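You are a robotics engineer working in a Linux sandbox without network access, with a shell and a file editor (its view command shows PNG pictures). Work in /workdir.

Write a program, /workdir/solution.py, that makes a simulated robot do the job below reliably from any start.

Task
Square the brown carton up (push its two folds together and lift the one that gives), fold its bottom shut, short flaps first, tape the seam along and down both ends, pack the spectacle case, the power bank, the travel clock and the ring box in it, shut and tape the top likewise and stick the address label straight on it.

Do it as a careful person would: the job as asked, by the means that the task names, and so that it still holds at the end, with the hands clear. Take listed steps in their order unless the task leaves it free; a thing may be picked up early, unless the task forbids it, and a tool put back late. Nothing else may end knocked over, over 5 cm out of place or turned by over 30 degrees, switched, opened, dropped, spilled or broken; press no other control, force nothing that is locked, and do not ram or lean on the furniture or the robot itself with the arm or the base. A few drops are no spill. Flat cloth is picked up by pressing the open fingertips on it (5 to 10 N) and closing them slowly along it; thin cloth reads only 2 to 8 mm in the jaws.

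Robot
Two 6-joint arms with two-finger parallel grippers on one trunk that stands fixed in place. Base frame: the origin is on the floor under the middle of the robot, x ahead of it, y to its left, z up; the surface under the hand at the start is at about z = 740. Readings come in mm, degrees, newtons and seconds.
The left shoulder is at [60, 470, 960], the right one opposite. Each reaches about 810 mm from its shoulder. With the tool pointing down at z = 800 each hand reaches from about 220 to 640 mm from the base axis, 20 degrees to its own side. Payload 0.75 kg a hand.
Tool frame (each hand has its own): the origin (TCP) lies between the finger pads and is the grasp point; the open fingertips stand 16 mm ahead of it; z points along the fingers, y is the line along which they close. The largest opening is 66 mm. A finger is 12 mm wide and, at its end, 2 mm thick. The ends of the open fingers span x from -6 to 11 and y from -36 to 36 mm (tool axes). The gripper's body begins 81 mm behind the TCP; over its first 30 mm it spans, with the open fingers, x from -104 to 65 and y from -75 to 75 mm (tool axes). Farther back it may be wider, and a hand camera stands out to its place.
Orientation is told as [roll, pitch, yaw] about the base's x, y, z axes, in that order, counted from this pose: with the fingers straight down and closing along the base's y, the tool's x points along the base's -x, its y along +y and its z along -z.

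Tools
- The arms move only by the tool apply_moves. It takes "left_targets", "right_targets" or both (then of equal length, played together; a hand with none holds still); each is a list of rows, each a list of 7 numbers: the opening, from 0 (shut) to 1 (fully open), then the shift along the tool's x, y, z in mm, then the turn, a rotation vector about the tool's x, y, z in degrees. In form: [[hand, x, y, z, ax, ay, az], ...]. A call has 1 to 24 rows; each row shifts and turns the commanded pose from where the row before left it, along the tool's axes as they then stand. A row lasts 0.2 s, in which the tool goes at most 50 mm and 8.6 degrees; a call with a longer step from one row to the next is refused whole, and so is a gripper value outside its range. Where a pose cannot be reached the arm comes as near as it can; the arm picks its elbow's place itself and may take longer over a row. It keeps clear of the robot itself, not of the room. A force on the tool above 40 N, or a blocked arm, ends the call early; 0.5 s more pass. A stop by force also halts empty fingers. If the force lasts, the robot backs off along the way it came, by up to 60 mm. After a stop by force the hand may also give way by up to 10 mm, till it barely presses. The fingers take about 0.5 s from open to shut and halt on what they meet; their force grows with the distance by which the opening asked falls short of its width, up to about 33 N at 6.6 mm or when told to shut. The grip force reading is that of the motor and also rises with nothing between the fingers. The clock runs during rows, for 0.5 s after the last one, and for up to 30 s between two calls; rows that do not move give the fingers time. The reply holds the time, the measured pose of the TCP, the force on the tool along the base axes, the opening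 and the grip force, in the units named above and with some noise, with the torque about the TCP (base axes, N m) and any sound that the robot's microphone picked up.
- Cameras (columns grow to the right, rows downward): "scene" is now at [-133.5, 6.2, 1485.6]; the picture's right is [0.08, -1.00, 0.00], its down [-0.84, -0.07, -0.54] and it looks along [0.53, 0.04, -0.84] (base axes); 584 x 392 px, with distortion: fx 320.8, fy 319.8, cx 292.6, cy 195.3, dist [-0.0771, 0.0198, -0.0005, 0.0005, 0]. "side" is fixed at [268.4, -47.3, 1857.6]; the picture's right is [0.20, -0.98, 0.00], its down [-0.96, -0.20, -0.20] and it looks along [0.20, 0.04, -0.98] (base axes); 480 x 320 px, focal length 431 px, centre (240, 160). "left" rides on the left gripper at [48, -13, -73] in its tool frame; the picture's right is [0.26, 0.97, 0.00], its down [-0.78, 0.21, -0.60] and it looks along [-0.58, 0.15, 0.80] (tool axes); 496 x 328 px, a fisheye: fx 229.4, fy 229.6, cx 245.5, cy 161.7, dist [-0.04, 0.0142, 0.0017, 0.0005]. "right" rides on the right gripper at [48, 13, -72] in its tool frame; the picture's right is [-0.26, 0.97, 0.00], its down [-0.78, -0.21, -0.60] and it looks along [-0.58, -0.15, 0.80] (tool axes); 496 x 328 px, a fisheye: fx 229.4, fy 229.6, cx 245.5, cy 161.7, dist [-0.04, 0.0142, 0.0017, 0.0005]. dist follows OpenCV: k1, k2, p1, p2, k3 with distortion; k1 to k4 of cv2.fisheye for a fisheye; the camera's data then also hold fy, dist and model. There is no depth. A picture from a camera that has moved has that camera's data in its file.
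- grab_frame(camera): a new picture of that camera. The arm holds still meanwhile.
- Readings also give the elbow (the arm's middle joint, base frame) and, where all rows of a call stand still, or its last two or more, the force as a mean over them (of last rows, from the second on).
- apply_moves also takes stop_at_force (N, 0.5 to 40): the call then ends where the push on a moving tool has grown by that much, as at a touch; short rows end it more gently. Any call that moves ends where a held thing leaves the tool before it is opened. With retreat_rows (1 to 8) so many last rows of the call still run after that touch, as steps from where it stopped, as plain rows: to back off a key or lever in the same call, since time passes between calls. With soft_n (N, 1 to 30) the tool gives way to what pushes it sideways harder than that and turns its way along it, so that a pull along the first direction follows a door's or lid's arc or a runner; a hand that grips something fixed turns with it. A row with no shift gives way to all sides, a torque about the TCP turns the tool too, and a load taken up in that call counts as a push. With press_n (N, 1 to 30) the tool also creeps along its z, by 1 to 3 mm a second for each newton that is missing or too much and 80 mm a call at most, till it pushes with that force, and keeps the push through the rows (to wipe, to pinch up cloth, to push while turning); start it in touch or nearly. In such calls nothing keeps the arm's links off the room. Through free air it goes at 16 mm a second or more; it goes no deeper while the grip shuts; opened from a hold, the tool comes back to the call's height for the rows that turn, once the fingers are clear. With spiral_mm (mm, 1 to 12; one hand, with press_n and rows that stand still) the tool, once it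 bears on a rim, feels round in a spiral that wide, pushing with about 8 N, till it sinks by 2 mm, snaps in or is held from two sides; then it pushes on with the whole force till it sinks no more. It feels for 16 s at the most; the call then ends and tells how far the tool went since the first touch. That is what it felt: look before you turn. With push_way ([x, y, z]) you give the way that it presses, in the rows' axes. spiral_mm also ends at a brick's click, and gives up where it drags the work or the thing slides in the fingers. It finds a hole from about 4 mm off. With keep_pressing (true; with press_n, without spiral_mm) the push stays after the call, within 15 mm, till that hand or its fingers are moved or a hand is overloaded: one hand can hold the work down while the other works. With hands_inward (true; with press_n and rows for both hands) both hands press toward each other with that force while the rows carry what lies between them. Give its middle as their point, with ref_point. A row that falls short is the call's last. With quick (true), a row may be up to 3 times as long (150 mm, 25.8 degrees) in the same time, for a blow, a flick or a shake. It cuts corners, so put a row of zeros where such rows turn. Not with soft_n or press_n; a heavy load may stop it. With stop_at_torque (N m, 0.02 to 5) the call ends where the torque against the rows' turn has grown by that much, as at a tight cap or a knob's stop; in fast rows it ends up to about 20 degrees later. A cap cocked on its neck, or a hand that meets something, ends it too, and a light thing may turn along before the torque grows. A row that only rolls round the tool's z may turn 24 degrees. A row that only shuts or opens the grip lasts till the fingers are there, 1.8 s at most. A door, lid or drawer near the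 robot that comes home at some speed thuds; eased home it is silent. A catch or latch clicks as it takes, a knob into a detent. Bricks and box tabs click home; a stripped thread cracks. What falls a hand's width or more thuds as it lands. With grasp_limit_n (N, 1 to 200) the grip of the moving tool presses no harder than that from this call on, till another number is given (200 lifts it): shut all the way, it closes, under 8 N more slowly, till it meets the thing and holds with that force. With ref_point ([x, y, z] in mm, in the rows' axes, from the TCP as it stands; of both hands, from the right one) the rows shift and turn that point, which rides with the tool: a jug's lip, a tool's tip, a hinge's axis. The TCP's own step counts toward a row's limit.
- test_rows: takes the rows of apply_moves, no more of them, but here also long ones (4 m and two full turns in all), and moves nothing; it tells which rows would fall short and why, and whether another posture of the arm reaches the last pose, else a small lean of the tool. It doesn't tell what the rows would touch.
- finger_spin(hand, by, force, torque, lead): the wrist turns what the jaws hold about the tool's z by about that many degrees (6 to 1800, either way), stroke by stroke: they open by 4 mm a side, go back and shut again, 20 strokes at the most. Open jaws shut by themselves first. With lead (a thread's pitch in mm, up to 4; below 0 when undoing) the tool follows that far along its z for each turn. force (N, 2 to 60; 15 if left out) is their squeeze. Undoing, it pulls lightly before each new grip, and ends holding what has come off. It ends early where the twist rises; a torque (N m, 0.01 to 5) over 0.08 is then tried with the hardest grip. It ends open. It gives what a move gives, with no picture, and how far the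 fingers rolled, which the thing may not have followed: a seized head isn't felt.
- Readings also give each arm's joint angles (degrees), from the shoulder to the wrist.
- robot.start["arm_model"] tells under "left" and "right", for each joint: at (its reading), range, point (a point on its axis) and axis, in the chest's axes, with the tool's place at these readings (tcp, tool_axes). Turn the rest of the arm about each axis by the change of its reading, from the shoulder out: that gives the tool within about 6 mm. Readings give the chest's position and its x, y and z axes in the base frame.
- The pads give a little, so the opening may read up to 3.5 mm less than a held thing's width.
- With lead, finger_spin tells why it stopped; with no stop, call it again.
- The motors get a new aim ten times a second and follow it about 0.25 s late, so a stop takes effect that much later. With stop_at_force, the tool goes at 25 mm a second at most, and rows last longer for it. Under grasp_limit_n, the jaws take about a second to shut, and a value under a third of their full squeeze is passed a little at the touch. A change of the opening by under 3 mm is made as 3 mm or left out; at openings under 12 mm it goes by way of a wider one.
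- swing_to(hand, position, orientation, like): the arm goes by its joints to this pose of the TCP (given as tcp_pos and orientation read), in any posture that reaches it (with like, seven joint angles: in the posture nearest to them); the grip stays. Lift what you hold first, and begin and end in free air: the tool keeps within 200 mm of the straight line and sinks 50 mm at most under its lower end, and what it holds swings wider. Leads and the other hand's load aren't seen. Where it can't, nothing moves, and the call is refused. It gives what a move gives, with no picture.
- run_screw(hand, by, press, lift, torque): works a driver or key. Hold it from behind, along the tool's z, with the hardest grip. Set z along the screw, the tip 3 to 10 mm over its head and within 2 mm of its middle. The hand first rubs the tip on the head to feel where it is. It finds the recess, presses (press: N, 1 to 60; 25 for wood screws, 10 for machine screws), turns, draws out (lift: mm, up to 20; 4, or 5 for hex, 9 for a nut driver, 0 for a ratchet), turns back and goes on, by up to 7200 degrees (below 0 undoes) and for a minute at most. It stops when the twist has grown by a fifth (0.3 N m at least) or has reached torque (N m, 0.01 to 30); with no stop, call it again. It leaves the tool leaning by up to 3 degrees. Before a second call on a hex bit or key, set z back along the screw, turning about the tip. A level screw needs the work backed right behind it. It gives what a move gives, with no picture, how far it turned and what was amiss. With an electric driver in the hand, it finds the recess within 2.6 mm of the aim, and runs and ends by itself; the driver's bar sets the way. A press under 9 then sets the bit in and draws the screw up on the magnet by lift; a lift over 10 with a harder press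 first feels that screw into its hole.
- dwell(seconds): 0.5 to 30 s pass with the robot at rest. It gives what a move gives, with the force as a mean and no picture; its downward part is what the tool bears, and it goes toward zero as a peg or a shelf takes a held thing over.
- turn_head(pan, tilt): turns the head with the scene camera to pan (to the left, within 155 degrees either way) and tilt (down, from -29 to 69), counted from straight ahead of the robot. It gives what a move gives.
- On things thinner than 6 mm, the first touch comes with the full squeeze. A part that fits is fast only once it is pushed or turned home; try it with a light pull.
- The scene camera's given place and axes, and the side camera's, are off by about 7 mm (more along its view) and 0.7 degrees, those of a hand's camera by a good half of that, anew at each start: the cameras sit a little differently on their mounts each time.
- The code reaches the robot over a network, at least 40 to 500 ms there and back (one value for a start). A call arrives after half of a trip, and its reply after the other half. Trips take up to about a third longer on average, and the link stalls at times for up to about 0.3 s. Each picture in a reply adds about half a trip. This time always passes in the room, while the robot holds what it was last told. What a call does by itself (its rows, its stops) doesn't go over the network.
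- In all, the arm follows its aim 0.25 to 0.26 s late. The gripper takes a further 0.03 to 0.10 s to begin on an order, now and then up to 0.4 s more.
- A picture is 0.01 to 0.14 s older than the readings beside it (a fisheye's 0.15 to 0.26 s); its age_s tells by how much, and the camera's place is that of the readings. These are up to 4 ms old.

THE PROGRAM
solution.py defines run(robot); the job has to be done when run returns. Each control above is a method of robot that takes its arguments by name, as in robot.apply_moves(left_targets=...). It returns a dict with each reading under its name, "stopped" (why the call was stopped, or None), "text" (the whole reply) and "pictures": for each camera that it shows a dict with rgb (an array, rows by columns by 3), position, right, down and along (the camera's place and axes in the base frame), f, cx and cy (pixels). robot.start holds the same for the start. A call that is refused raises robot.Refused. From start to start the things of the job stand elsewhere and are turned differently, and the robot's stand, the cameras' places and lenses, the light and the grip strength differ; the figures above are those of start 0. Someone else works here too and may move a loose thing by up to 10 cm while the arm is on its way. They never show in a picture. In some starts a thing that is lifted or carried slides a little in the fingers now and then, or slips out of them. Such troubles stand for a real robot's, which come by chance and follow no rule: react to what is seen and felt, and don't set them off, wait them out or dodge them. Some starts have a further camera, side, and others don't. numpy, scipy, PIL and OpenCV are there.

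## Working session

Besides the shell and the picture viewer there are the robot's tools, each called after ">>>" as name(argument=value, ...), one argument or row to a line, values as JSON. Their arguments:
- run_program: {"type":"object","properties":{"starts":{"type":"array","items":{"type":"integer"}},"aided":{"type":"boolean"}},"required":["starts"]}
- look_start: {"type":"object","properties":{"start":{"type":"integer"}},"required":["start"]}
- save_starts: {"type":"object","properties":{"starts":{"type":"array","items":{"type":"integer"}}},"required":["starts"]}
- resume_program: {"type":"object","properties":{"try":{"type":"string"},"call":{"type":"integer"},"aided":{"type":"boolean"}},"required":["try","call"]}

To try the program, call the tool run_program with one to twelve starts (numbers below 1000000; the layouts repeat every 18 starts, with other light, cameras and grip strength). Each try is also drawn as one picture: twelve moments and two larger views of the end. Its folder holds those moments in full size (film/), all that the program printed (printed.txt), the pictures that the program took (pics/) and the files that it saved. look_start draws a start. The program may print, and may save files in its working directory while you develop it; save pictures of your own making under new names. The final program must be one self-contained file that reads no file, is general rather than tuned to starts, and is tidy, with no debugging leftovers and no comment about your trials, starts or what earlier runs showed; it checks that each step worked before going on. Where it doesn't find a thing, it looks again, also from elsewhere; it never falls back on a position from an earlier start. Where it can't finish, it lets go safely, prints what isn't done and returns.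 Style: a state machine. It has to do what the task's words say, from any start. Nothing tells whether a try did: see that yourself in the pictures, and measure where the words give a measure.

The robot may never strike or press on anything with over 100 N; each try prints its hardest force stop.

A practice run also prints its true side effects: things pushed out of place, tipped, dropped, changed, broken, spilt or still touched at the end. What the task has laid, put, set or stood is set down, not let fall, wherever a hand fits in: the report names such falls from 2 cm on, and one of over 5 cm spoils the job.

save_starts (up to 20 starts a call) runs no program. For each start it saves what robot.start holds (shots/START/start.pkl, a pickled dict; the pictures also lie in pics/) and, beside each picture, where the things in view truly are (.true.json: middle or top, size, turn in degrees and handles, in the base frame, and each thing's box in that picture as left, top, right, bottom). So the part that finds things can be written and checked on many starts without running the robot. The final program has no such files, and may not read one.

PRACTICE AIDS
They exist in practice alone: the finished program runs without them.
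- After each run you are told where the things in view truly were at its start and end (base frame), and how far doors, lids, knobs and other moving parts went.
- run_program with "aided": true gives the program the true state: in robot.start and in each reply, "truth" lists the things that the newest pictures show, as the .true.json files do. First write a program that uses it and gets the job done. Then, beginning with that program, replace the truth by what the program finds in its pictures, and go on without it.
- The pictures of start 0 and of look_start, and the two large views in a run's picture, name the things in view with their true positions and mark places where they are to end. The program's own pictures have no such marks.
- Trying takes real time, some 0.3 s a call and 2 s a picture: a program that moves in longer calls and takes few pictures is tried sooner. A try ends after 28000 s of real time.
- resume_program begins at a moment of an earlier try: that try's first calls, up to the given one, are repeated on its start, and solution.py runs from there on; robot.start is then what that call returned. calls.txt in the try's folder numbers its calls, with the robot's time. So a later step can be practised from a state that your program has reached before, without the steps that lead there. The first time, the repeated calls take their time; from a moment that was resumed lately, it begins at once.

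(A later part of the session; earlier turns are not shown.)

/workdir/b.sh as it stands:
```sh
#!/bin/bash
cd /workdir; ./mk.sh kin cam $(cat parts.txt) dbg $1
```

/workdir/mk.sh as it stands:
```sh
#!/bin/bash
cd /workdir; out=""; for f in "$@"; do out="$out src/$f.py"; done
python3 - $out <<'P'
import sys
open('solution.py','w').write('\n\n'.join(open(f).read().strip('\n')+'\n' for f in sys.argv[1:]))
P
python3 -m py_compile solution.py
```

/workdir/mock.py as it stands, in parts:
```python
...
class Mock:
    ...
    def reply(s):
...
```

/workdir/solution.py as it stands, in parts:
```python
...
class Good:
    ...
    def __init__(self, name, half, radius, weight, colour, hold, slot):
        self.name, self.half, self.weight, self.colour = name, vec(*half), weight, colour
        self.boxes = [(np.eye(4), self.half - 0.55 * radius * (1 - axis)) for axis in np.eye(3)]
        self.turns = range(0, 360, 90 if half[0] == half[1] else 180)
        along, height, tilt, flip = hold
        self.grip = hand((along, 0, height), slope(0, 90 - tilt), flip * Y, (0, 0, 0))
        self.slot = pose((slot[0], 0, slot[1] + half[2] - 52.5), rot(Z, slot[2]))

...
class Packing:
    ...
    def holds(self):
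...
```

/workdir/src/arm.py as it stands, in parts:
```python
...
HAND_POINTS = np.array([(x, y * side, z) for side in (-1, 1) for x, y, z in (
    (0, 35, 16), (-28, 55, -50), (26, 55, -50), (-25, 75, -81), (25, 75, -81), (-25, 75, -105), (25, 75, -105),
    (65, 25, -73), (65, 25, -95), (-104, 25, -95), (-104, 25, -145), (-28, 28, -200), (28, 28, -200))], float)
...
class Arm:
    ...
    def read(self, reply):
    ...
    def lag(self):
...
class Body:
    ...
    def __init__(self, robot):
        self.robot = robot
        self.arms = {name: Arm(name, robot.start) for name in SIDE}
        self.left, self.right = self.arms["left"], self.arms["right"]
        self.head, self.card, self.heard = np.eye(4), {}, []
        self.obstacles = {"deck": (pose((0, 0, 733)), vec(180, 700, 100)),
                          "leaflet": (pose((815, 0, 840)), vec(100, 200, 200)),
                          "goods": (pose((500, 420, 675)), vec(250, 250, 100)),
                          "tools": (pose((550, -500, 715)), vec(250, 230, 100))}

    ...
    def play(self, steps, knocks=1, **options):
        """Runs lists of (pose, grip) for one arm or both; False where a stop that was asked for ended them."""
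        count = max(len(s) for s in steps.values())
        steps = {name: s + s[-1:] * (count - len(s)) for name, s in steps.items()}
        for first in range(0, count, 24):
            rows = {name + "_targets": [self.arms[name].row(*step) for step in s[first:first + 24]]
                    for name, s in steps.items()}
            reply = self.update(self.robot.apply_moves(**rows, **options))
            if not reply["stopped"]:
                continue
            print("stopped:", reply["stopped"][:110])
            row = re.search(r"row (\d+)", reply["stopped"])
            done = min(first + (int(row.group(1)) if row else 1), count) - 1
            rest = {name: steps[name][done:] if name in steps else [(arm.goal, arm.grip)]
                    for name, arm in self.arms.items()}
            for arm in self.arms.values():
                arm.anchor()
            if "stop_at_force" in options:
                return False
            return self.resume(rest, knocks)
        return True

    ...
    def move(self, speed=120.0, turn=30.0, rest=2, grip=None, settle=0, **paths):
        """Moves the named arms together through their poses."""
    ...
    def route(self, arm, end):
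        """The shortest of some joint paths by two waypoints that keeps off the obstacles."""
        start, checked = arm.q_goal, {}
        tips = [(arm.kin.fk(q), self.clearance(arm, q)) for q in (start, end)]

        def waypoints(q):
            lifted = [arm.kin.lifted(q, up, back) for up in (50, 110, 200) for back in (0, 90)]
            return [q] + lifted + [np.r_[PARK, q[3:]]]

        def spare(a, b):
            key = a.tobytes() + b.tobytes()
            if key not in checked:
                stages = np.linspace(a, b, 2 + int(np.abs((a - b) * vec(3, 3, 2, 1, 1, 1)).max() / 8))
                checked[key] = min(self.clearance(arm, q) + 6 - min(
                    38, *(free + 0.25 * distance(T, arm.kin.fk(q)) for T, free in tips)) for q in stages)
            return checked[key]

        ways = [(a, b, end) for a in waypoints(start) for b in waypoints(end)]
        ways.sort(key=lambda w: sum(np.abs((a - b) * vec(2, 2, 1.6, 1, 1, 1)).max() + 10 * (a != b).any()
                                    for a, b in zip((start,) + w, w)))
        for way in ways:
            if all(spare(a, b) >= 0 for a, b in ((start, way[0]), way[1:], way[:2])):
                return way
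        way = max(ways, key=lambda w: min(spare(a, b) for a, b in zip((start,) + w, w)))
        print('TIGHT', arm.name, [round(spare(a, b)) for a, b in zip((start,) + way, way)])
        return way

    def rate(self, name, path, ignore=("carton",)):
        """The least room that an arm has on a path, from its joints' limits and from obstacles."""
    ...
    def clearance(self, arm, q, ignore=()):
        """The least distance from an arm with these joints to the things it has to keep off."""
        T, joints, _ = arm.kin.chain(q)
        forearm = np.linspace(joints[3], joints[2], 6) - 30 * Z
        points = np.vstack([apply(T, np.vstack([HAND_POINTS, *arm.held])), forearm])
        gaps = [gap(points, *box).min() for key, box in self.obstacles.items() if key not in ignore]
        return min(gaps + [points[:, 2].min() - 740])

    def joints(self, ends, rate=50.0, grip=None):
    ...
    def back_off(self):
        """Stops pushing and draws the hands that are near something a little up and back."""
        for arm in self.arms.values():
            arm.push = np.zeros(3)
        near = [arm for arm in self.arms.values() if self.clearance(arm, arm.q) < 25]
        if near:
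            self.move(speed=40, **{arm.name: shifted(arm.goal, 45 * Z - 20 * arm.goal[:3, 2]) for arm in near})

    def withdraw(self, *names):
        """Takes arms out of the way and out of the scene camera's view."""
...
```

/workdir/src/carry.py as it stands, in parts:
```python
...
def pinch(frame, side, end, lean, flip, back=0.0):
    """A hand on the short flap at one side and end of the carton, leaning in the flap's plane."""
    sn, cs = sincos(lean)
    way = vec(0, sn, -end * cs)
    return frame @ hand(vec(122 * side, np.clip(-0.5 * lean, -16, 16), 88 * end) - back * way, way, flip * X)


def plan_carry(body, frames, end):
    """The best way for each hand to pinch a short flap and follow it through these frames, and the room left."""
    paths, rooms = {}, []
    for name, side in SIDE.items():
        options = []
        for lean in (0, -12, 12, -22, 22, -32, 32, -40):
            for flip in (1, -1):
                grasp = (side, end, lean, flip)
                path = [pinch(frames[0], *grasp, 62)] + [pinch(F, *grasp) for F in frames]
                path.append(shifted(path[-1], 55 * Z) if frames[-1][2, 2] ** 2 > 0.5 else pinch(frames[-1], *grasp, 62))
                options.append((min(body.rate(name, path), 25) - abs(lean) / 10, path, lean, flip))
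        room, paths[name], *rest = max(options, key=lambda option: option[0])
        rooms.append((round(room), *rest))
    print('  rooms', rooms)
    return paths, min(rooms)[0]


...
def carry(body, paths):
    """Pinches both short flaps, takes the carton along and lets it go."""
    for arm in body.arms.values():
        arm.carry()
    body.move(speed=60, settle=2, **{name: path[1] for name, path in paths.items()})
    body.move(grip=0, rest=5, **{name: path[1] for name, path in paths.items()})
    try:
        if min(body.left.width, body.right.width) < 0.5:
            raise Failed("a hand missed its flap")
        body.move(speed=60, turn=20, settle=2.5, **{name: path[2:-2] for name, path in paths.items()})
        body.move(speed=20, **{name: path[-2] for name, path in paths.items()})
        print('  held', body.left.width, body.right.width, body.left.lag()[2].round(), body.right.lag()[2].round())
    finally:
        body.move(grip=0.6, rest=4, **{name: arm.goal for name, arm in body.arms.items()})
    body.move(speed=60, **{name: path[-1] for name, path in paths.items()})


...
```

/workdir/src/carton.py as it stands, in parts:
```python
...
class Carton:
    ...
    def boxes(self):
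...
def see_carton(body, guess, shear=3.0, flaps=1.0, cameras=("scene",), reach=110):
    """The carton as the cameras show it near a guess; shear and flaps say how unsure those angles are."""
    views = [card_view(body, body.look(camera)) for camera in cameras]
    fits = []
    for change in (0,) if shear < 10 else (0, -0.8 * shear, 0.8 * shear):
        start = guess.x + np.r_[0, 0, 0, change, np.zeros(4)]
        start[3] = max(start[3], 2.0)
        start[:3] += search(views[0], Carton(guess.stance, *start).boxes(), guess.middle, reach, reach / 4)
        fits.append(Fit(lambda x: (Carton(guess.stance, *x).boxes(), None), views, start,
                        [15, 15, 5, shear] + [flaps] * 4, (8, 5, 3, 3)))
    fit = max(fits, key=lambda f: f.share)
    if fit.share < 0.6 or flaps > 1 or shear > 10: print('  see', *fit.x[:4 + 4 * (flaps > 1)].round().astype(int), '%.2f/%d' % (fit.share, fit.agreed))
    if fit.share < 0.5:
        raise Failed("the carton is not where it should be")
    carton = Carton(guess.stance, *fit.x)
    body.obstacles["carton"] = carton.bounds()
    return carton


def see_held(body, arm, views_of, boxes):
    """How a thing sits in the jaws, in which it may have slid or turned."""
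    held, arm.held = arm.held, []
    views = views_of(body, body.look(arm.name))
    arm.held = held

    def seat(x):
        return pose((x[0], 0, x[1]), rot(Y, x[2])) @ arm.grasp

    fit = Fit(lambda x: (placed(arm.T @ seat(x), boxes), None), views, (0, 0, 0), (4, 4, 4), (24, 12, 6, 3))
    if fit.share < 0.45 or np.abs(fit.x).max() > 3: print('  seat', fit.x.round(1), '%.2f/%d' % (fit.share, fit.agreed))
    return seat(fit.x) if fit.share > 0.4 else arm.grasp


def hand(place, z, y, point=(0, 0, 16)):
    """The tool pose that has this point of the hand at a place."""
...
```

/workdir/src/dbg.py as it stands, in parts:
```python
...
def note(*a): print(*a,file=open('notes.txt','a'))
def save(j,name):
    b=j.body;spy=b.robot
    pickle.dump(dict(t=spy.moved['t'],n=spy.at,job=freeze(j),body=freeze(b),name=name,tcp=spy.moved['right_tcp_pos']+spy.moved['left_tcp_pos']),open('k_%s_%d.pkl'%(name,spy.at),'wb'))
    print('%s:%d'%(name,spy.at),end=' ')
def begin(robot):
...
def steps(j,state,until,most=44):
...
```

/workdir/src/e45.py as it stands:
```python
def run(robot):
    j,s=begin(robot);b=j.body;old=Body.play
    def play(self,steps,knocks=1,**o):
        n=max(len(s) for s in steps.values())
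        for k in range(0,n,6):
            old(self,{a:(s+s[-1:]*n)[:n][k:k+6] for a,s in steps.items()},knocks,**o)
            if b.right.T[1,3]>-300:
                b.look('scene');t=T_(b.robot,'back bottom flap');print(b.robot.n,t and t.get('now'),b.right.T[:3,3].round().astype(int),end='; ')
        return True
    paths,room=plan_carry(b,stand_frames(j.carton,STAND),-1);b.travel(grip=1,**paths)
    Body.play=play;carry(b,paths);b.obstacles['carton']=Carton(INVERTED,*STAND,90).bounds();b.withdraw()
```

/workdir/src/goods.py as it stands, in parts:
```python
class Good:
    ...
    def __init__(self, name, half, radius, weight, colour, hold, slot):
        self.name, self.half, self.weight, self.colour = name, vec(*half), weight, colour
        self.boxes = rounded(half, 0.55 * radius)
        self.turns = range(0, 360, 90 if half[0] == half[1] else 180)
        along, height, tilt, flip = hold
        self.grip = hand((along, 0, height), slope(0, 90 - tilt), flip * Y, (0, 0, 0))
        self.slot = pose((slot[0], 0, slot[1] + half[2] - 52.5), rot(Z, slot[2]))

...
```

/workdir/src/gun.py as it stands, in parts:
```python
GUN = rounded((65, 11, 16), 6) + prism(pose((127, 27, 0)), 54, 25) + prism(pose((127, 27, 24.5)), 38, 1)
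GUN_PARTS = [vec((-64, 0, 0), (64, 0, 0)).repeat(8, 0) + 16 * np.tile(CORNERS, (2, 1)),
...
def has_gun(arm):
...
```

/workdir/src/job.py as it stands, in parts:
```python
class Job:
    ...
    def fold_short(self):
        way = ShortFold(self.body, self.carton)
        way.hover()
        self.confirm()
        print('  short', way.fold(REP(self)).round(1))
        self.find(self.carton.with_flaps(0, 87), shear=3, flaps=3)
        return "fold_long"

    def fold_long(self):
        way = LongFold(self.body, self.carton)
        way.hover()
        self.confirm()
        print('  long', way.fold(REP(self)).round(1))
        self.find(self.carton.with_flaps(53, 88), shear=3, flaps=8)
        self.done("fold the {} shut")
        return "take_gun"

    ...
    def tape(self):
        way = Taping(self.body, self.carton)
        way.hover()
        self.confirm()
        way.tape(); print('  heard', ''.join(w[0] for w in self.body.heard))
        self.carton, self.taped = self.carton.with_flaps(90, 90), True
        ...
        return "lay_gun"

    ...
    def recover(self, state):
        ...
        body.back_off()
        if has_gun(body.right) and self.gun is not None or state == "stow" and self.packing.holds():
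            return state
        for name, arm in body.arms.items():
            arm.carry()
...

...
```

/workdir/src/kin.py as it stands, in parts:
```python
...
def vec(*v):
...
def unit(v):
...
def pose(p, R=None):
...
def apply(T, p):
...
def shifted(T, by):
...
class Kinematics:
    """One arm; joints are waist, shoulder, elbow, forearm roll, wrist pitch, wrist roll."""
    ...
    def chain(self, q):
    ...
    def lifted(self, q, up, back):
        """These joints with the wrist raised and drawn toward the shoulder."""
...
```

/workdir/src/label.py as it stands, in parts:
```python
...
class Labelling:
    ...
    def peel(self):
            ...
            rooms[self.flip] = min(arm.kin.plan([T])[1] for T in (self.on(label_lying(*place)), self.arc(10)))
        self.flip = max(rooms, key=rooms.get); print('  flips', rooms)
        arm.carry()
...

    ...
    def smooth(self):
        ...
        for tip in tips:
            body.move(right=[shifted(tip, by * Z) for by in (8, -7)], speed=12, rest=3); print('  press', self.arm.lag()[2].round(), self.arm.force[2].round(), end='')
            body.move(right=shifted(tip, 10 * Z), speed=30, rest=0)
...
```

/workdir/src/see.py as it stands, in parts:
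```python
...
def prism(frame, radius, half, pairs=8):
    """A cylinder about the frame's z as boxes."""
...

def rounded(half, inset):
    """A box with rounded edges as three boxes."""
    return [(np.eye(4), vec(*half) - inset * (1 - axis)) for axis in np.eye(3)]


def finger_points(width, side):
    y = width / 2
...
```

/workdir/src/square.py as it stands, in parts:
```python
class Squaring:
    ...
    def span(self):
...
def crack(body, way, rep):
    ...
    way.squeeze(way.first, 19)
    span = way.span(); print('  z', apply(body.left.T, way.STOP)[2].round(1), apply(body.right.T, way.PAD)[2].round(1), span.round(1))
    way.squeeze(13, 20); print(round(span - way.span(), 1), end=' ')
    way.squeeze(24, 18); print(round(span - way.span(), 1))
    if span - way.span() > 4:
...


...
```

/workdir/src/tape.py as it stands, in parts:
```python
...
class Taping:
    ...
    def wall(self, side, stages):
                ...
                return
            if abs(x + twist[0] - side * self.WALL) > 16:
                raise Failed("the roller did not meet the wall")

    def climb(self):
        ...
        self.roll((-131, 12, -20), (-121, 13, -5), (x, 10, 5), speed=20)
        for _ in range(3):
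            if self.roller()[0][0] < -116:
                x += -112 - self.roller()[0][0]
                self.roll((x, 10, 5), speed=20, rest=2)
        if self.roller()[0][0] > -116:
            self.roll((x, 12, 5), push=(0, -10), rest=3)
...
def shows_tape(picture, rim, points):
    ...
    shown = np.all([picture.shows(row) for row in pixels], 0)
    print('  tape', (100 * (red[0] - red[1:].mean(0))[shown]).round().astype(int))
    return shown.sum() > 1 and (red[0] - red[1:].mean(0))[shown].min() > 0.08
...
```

View /workdir/v/m.png

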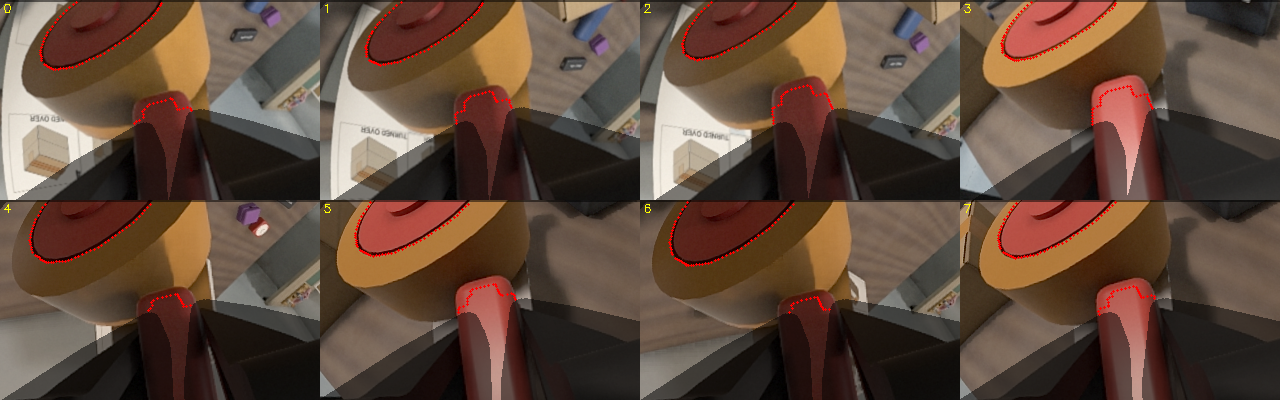

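```bash
cd /workdir; cat > ed.py <<'E'
def sub(f,a,b,n=1):
    s=open('/workdir/src/%s.py'%f).read();assert s.count(a)>=1,(f,a);open('/workdir/src/%s.py'%f,'w').write(s.replace(a,b) if n==0 else s.replace(a,b,n))
E
python3 - <<'E'
from ed import sub
sub('gun',"GUN = rounded((65, 11, 16), 6) + prism(pose((127, 27, 0)), 54, 25) + prism(pose((127, 27, 24.5)), 38, 1)",
"GUN = ([(np.eye(4), vec(66, *half)) for half in ((11, 9), (9, 13), (5, 15))] + prism(pose((127, 27, 0)), 54, 25)\n       + prism(pose((127, 27, 24.5)), 38, 1))")
sub('see','''def rounded(half, inset):
    """A box with rounded edges as three boxes."""
    return [(np.eye(4), vec(*half) - inset * (1 - axis)) for axis in np.eye(3)]


''','')
sub('goods',"rounded(half, 0.55 * radius)","[(np.eye(4), self.half - 0.55 * radius * (1 - axis)) for axis in np.eye(3)]")
sub('carton',"if fit.share > 0.4 else arm.grasp","if fit.share > 0.3 else arm.grasp")
sub('tape',"self.WALL) > 16","self.WALL) > 30")
sub('carry','''    way = vec(0, sn, -end * cs)
    return frame @ hand(vec(122 * side, np.clip(-0.5 * lean, -16, 16), 88 * end) - back * way, way, flip * X)''',
'''    way, height = vec(0, sn, -end * cs), np.interp(abs(lean), (12, 22, 32, 40), (89, 93, 100, 105))
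    return frame @ hand(vec(122 * side, np.clip(-0.5 * lean, -14, 14), height * end) - back * way, way, flip * X)''')
sub('carry',"min(body.rate(name, path), 25) - abs(lean) / 10","min(body.rate(name, path), 20) - (lean / 14) ** 2")
sub('arm','''                          "leaflet":''','''                          "wall": (pose((0, -840, 1000)), vec(1000, 200, 600)),
                          "leaflet":''')
sub('arm','''        T, joints, _ = arm.kin.chain(q)
        forearm = np.linspace(joints[3], joints[2], 6) - 30 * Z
        points = np.vstack([apply(T, np.vstack([HAND_POINTS, *arm.held])), forearm])''','''        T, joints, axes = arm.kin.chain(q)
        forearm = np.linspace(joints[3], joints[2], 6) - 30 * Z
        behind_elbow = joints[2] + 100 * np.cross(unit(joints[2] - joints[1]), axes[1])
        points = np.vstack([apply(T, np.vstack([HAND_POINTS, *arm.held])), forearm, behind_elbow])''')
sub('arm','''        near = [arm for arm in self.arms.values() if self.clearance(arm, arm.q) < 25]
        if near:
            self.move(speed=40, **{arm.name: shifted(arm.goal, 45 * Z - 20 * arm.goal[:3, 2]) for arm in near})
''','''        for _ in range(3):
            near = [arm for arm in self.arms.values() if self.clearance(arm, arm.q, ("wall",)) < 15]
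            if near:
                self.joints({arm.name: arm.kin.lifted(arm.q_goal, 40, 0) for arm in near}, rate=15)
''')
sub('arm',"Stops pushing and draws the hands that are near something a little up and back.","Stops pushing and lifts the hands until they are clear of things.")
sub('job','''        if has_gun(body.right) and self.gun is not None or state == "stow" and self.packing.holds():
            return state
''','''        if has_gun(body.right) and self.gun is not None:
            body.withdraw("left")
            return state
        if state == "stow" and self.packing.holds():
            return state
''')
sub('carry',"print('  rooms', rooms)","note('  rooms', rooms)");sub('carry',"print('  held'","note('  held'")
sub('square',"print('  z'","note('  z'");sub('square',"print(round(span - way.span(), 1), end=' ')","note(round(span - way.span(), 1))");sub('square',"print(round(span - way.span(), 1))","note(round(span - way.span(), 1))")
sub('carton',"    if fit.share < 0.6 or flaps > 1 or shear > 10: print('  see'","    (print if fit.share < 0.6 else note)('  see'")
sub('job',"print('  short'","note('  short'");sub('job',"print('  long'","note('  long'");sub('job',"print('  heard'","note('  heard'");sub('tape',"print('  tape'","note('  tape'");sub('label',"print('  flips'","note('  flips'")
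sub('label',"print('  press', self.arm.lag()[2].round(), self.arm.force[2].round(), end='')","note('  press', self.arm.lag()[2].round(), self.arm.force[2].round())")
sub('dbg',"print('%s:%d'%(name,spy.at),end=' ')","note('==',name,spy.at)")
sub('arm','print("stopped:", reply["stopped"][:110])','print(self.robot.n, reply["stopped"][11:95])')
E
python3 - <<'E'
import dev;from vis import *
k=Kinematics('right');T,j,a=k.chain(vec(65.2,-30.6,156.7,-88.3,52.2,133.6));print(j[2],j[2]+100*np.cross(unit(j[2]-j[1]),a[1]))
E
python3 a1.py | cut -c1-60; ./b.sh main; cat > mocks.sh <<'E'
#!/bin/bash
# mock several starts up to the end, 2 at a time; print only warnings
cd /workdir; echo "$@" | tr ' ' '\n' | OMP_NUM_THREADS=1 OPENBLAS_NUM_THREADS=1 xargs -P2 -I{} sh -c 'python3 mock.py {} > /tmp/mock_{}.txt 2>&1'
for i in "$@"; do echo "-- $i"; grep -v 'seat\|^cal\|label right\|laid' /tmp/mock_$i.txt | cut -c1-130; done
E
chmod +x mocks.sh; time ./mocks.sh 16 4
```

```text
[  17.4 -562.1 1248.5] [ -22.1 -647.7 1215.4]
204 | [  2.4  -0.1 -10.5] 0.73 [108.4 154. ] | [  2.4  -0.2 
247 | [  3.9   4.7 -11.8] 0.42 [106.3 161.1] | [  4.    4.4 
276 | [  6.6   4.6 -10.4] 0.47 [112.9 158.6] | [  6.7   4.6 
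282 | [  7.1   2.5 -11.2] 0.42 [111. 158.] | [  7.1   2.5 -1
225 | [ 0.8 -2.1 -1.4] 0.61 [129.7 133.4] | [ 0.8 -2.1 -1.4]
274 | [ 3.8  2.6 -3.6] 0.61 [127.5 142.9] | [ 3.8  2.6 -3.6]
566 | [-0.4 -1.8 -1.4] 0.72 [128.7 133.5] | [-0.3 -1.9 -1.4]
617 | [ 2.9  2.1 -5.6] 0.59 [121.7 146.5] | [ 2.9  2.1 -5.6]
-- 16
TIGHT right [14, 4, -15]
TIGHT right [100, 33, -5]
ROOM right 3.8077782388920696 [ 55.4 -13.  130.7  -0.8  22.3   1.1]
ROOM right 3.176526417709681 [  9.3  16.9 104.6  -4.9  23.7 -82.7]
done
mock done t=1180 calls=552
-- 4
TIGHT left [366, 124, 0]
TIGHT right [15, -4, -13]
ROOM right 3.744775338555826 [ 56.2 -13.1 130.8  -1.6  22.2   2.3]
done
mock done t=1169 calls=547
real	3m43.026s
user	6m16.903s
sys	0m52.026s
```

```bash
cd /workdir; python3 - <<'E'
from ed import sub
sub('arm',"print('TIGHT', arm.name, [round(spare(a, b)) for a, b in zip((start,) + way, way)])","tight(self, arm, (start,) + way, spare)")
open('src/dbg.py','a').write('''def tight(b,arm,way,spare):
    p,q=min(zip(way,way[1:]),key=lambda l:spare(*l));keys=list(b.obstacles)
    c,k,s=min((b.clearance(arm,s,[o for o in keys if o!=k]),k,tuple(s)) for s in np.linspace(p,q,20) for k in keys)
    (print if c<8 else note)('TIGHT',b.robot.n,arm.name,round(spare(p,q)),k,round(c),np.round(s).astype(int))
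''')
open('src/e46.py','w').write('''def run(robot):
    j,s=begin(robot);steps(j,s,'bench')
''')
E
./b.sh e46; time ./mocks.sh 16 4; tail -12 /tmp/mk/notes.txt
```

```text
-- 16
TIGHT 98 right -15 carton 7 [  71   -9  157 -108   47  152]
mock done t=278 calls=125
-- 4
mock done t=276 calls=124
== stand 110
  rooms [(19, -12, 1), (18, -12, 1)]
  see 500 -10 0 83 1.00/74
  held 2.5 2.5 -0.0 -0.0
  see 498 -10 0 83 1.00/66
  held 2.5 2.5 -0.0 -0.0
  see 335 -10 92 90 0.98/119
== stand 124
== bench 124
  see 333 -9 92 90 0.98/106
== stand 123
== bench 123
real	1m7.194s
user	1m52.946s
sys	0m15.569s
```

```bash
cd /workdir; ./b.sh main
```

```text
(no output)
```

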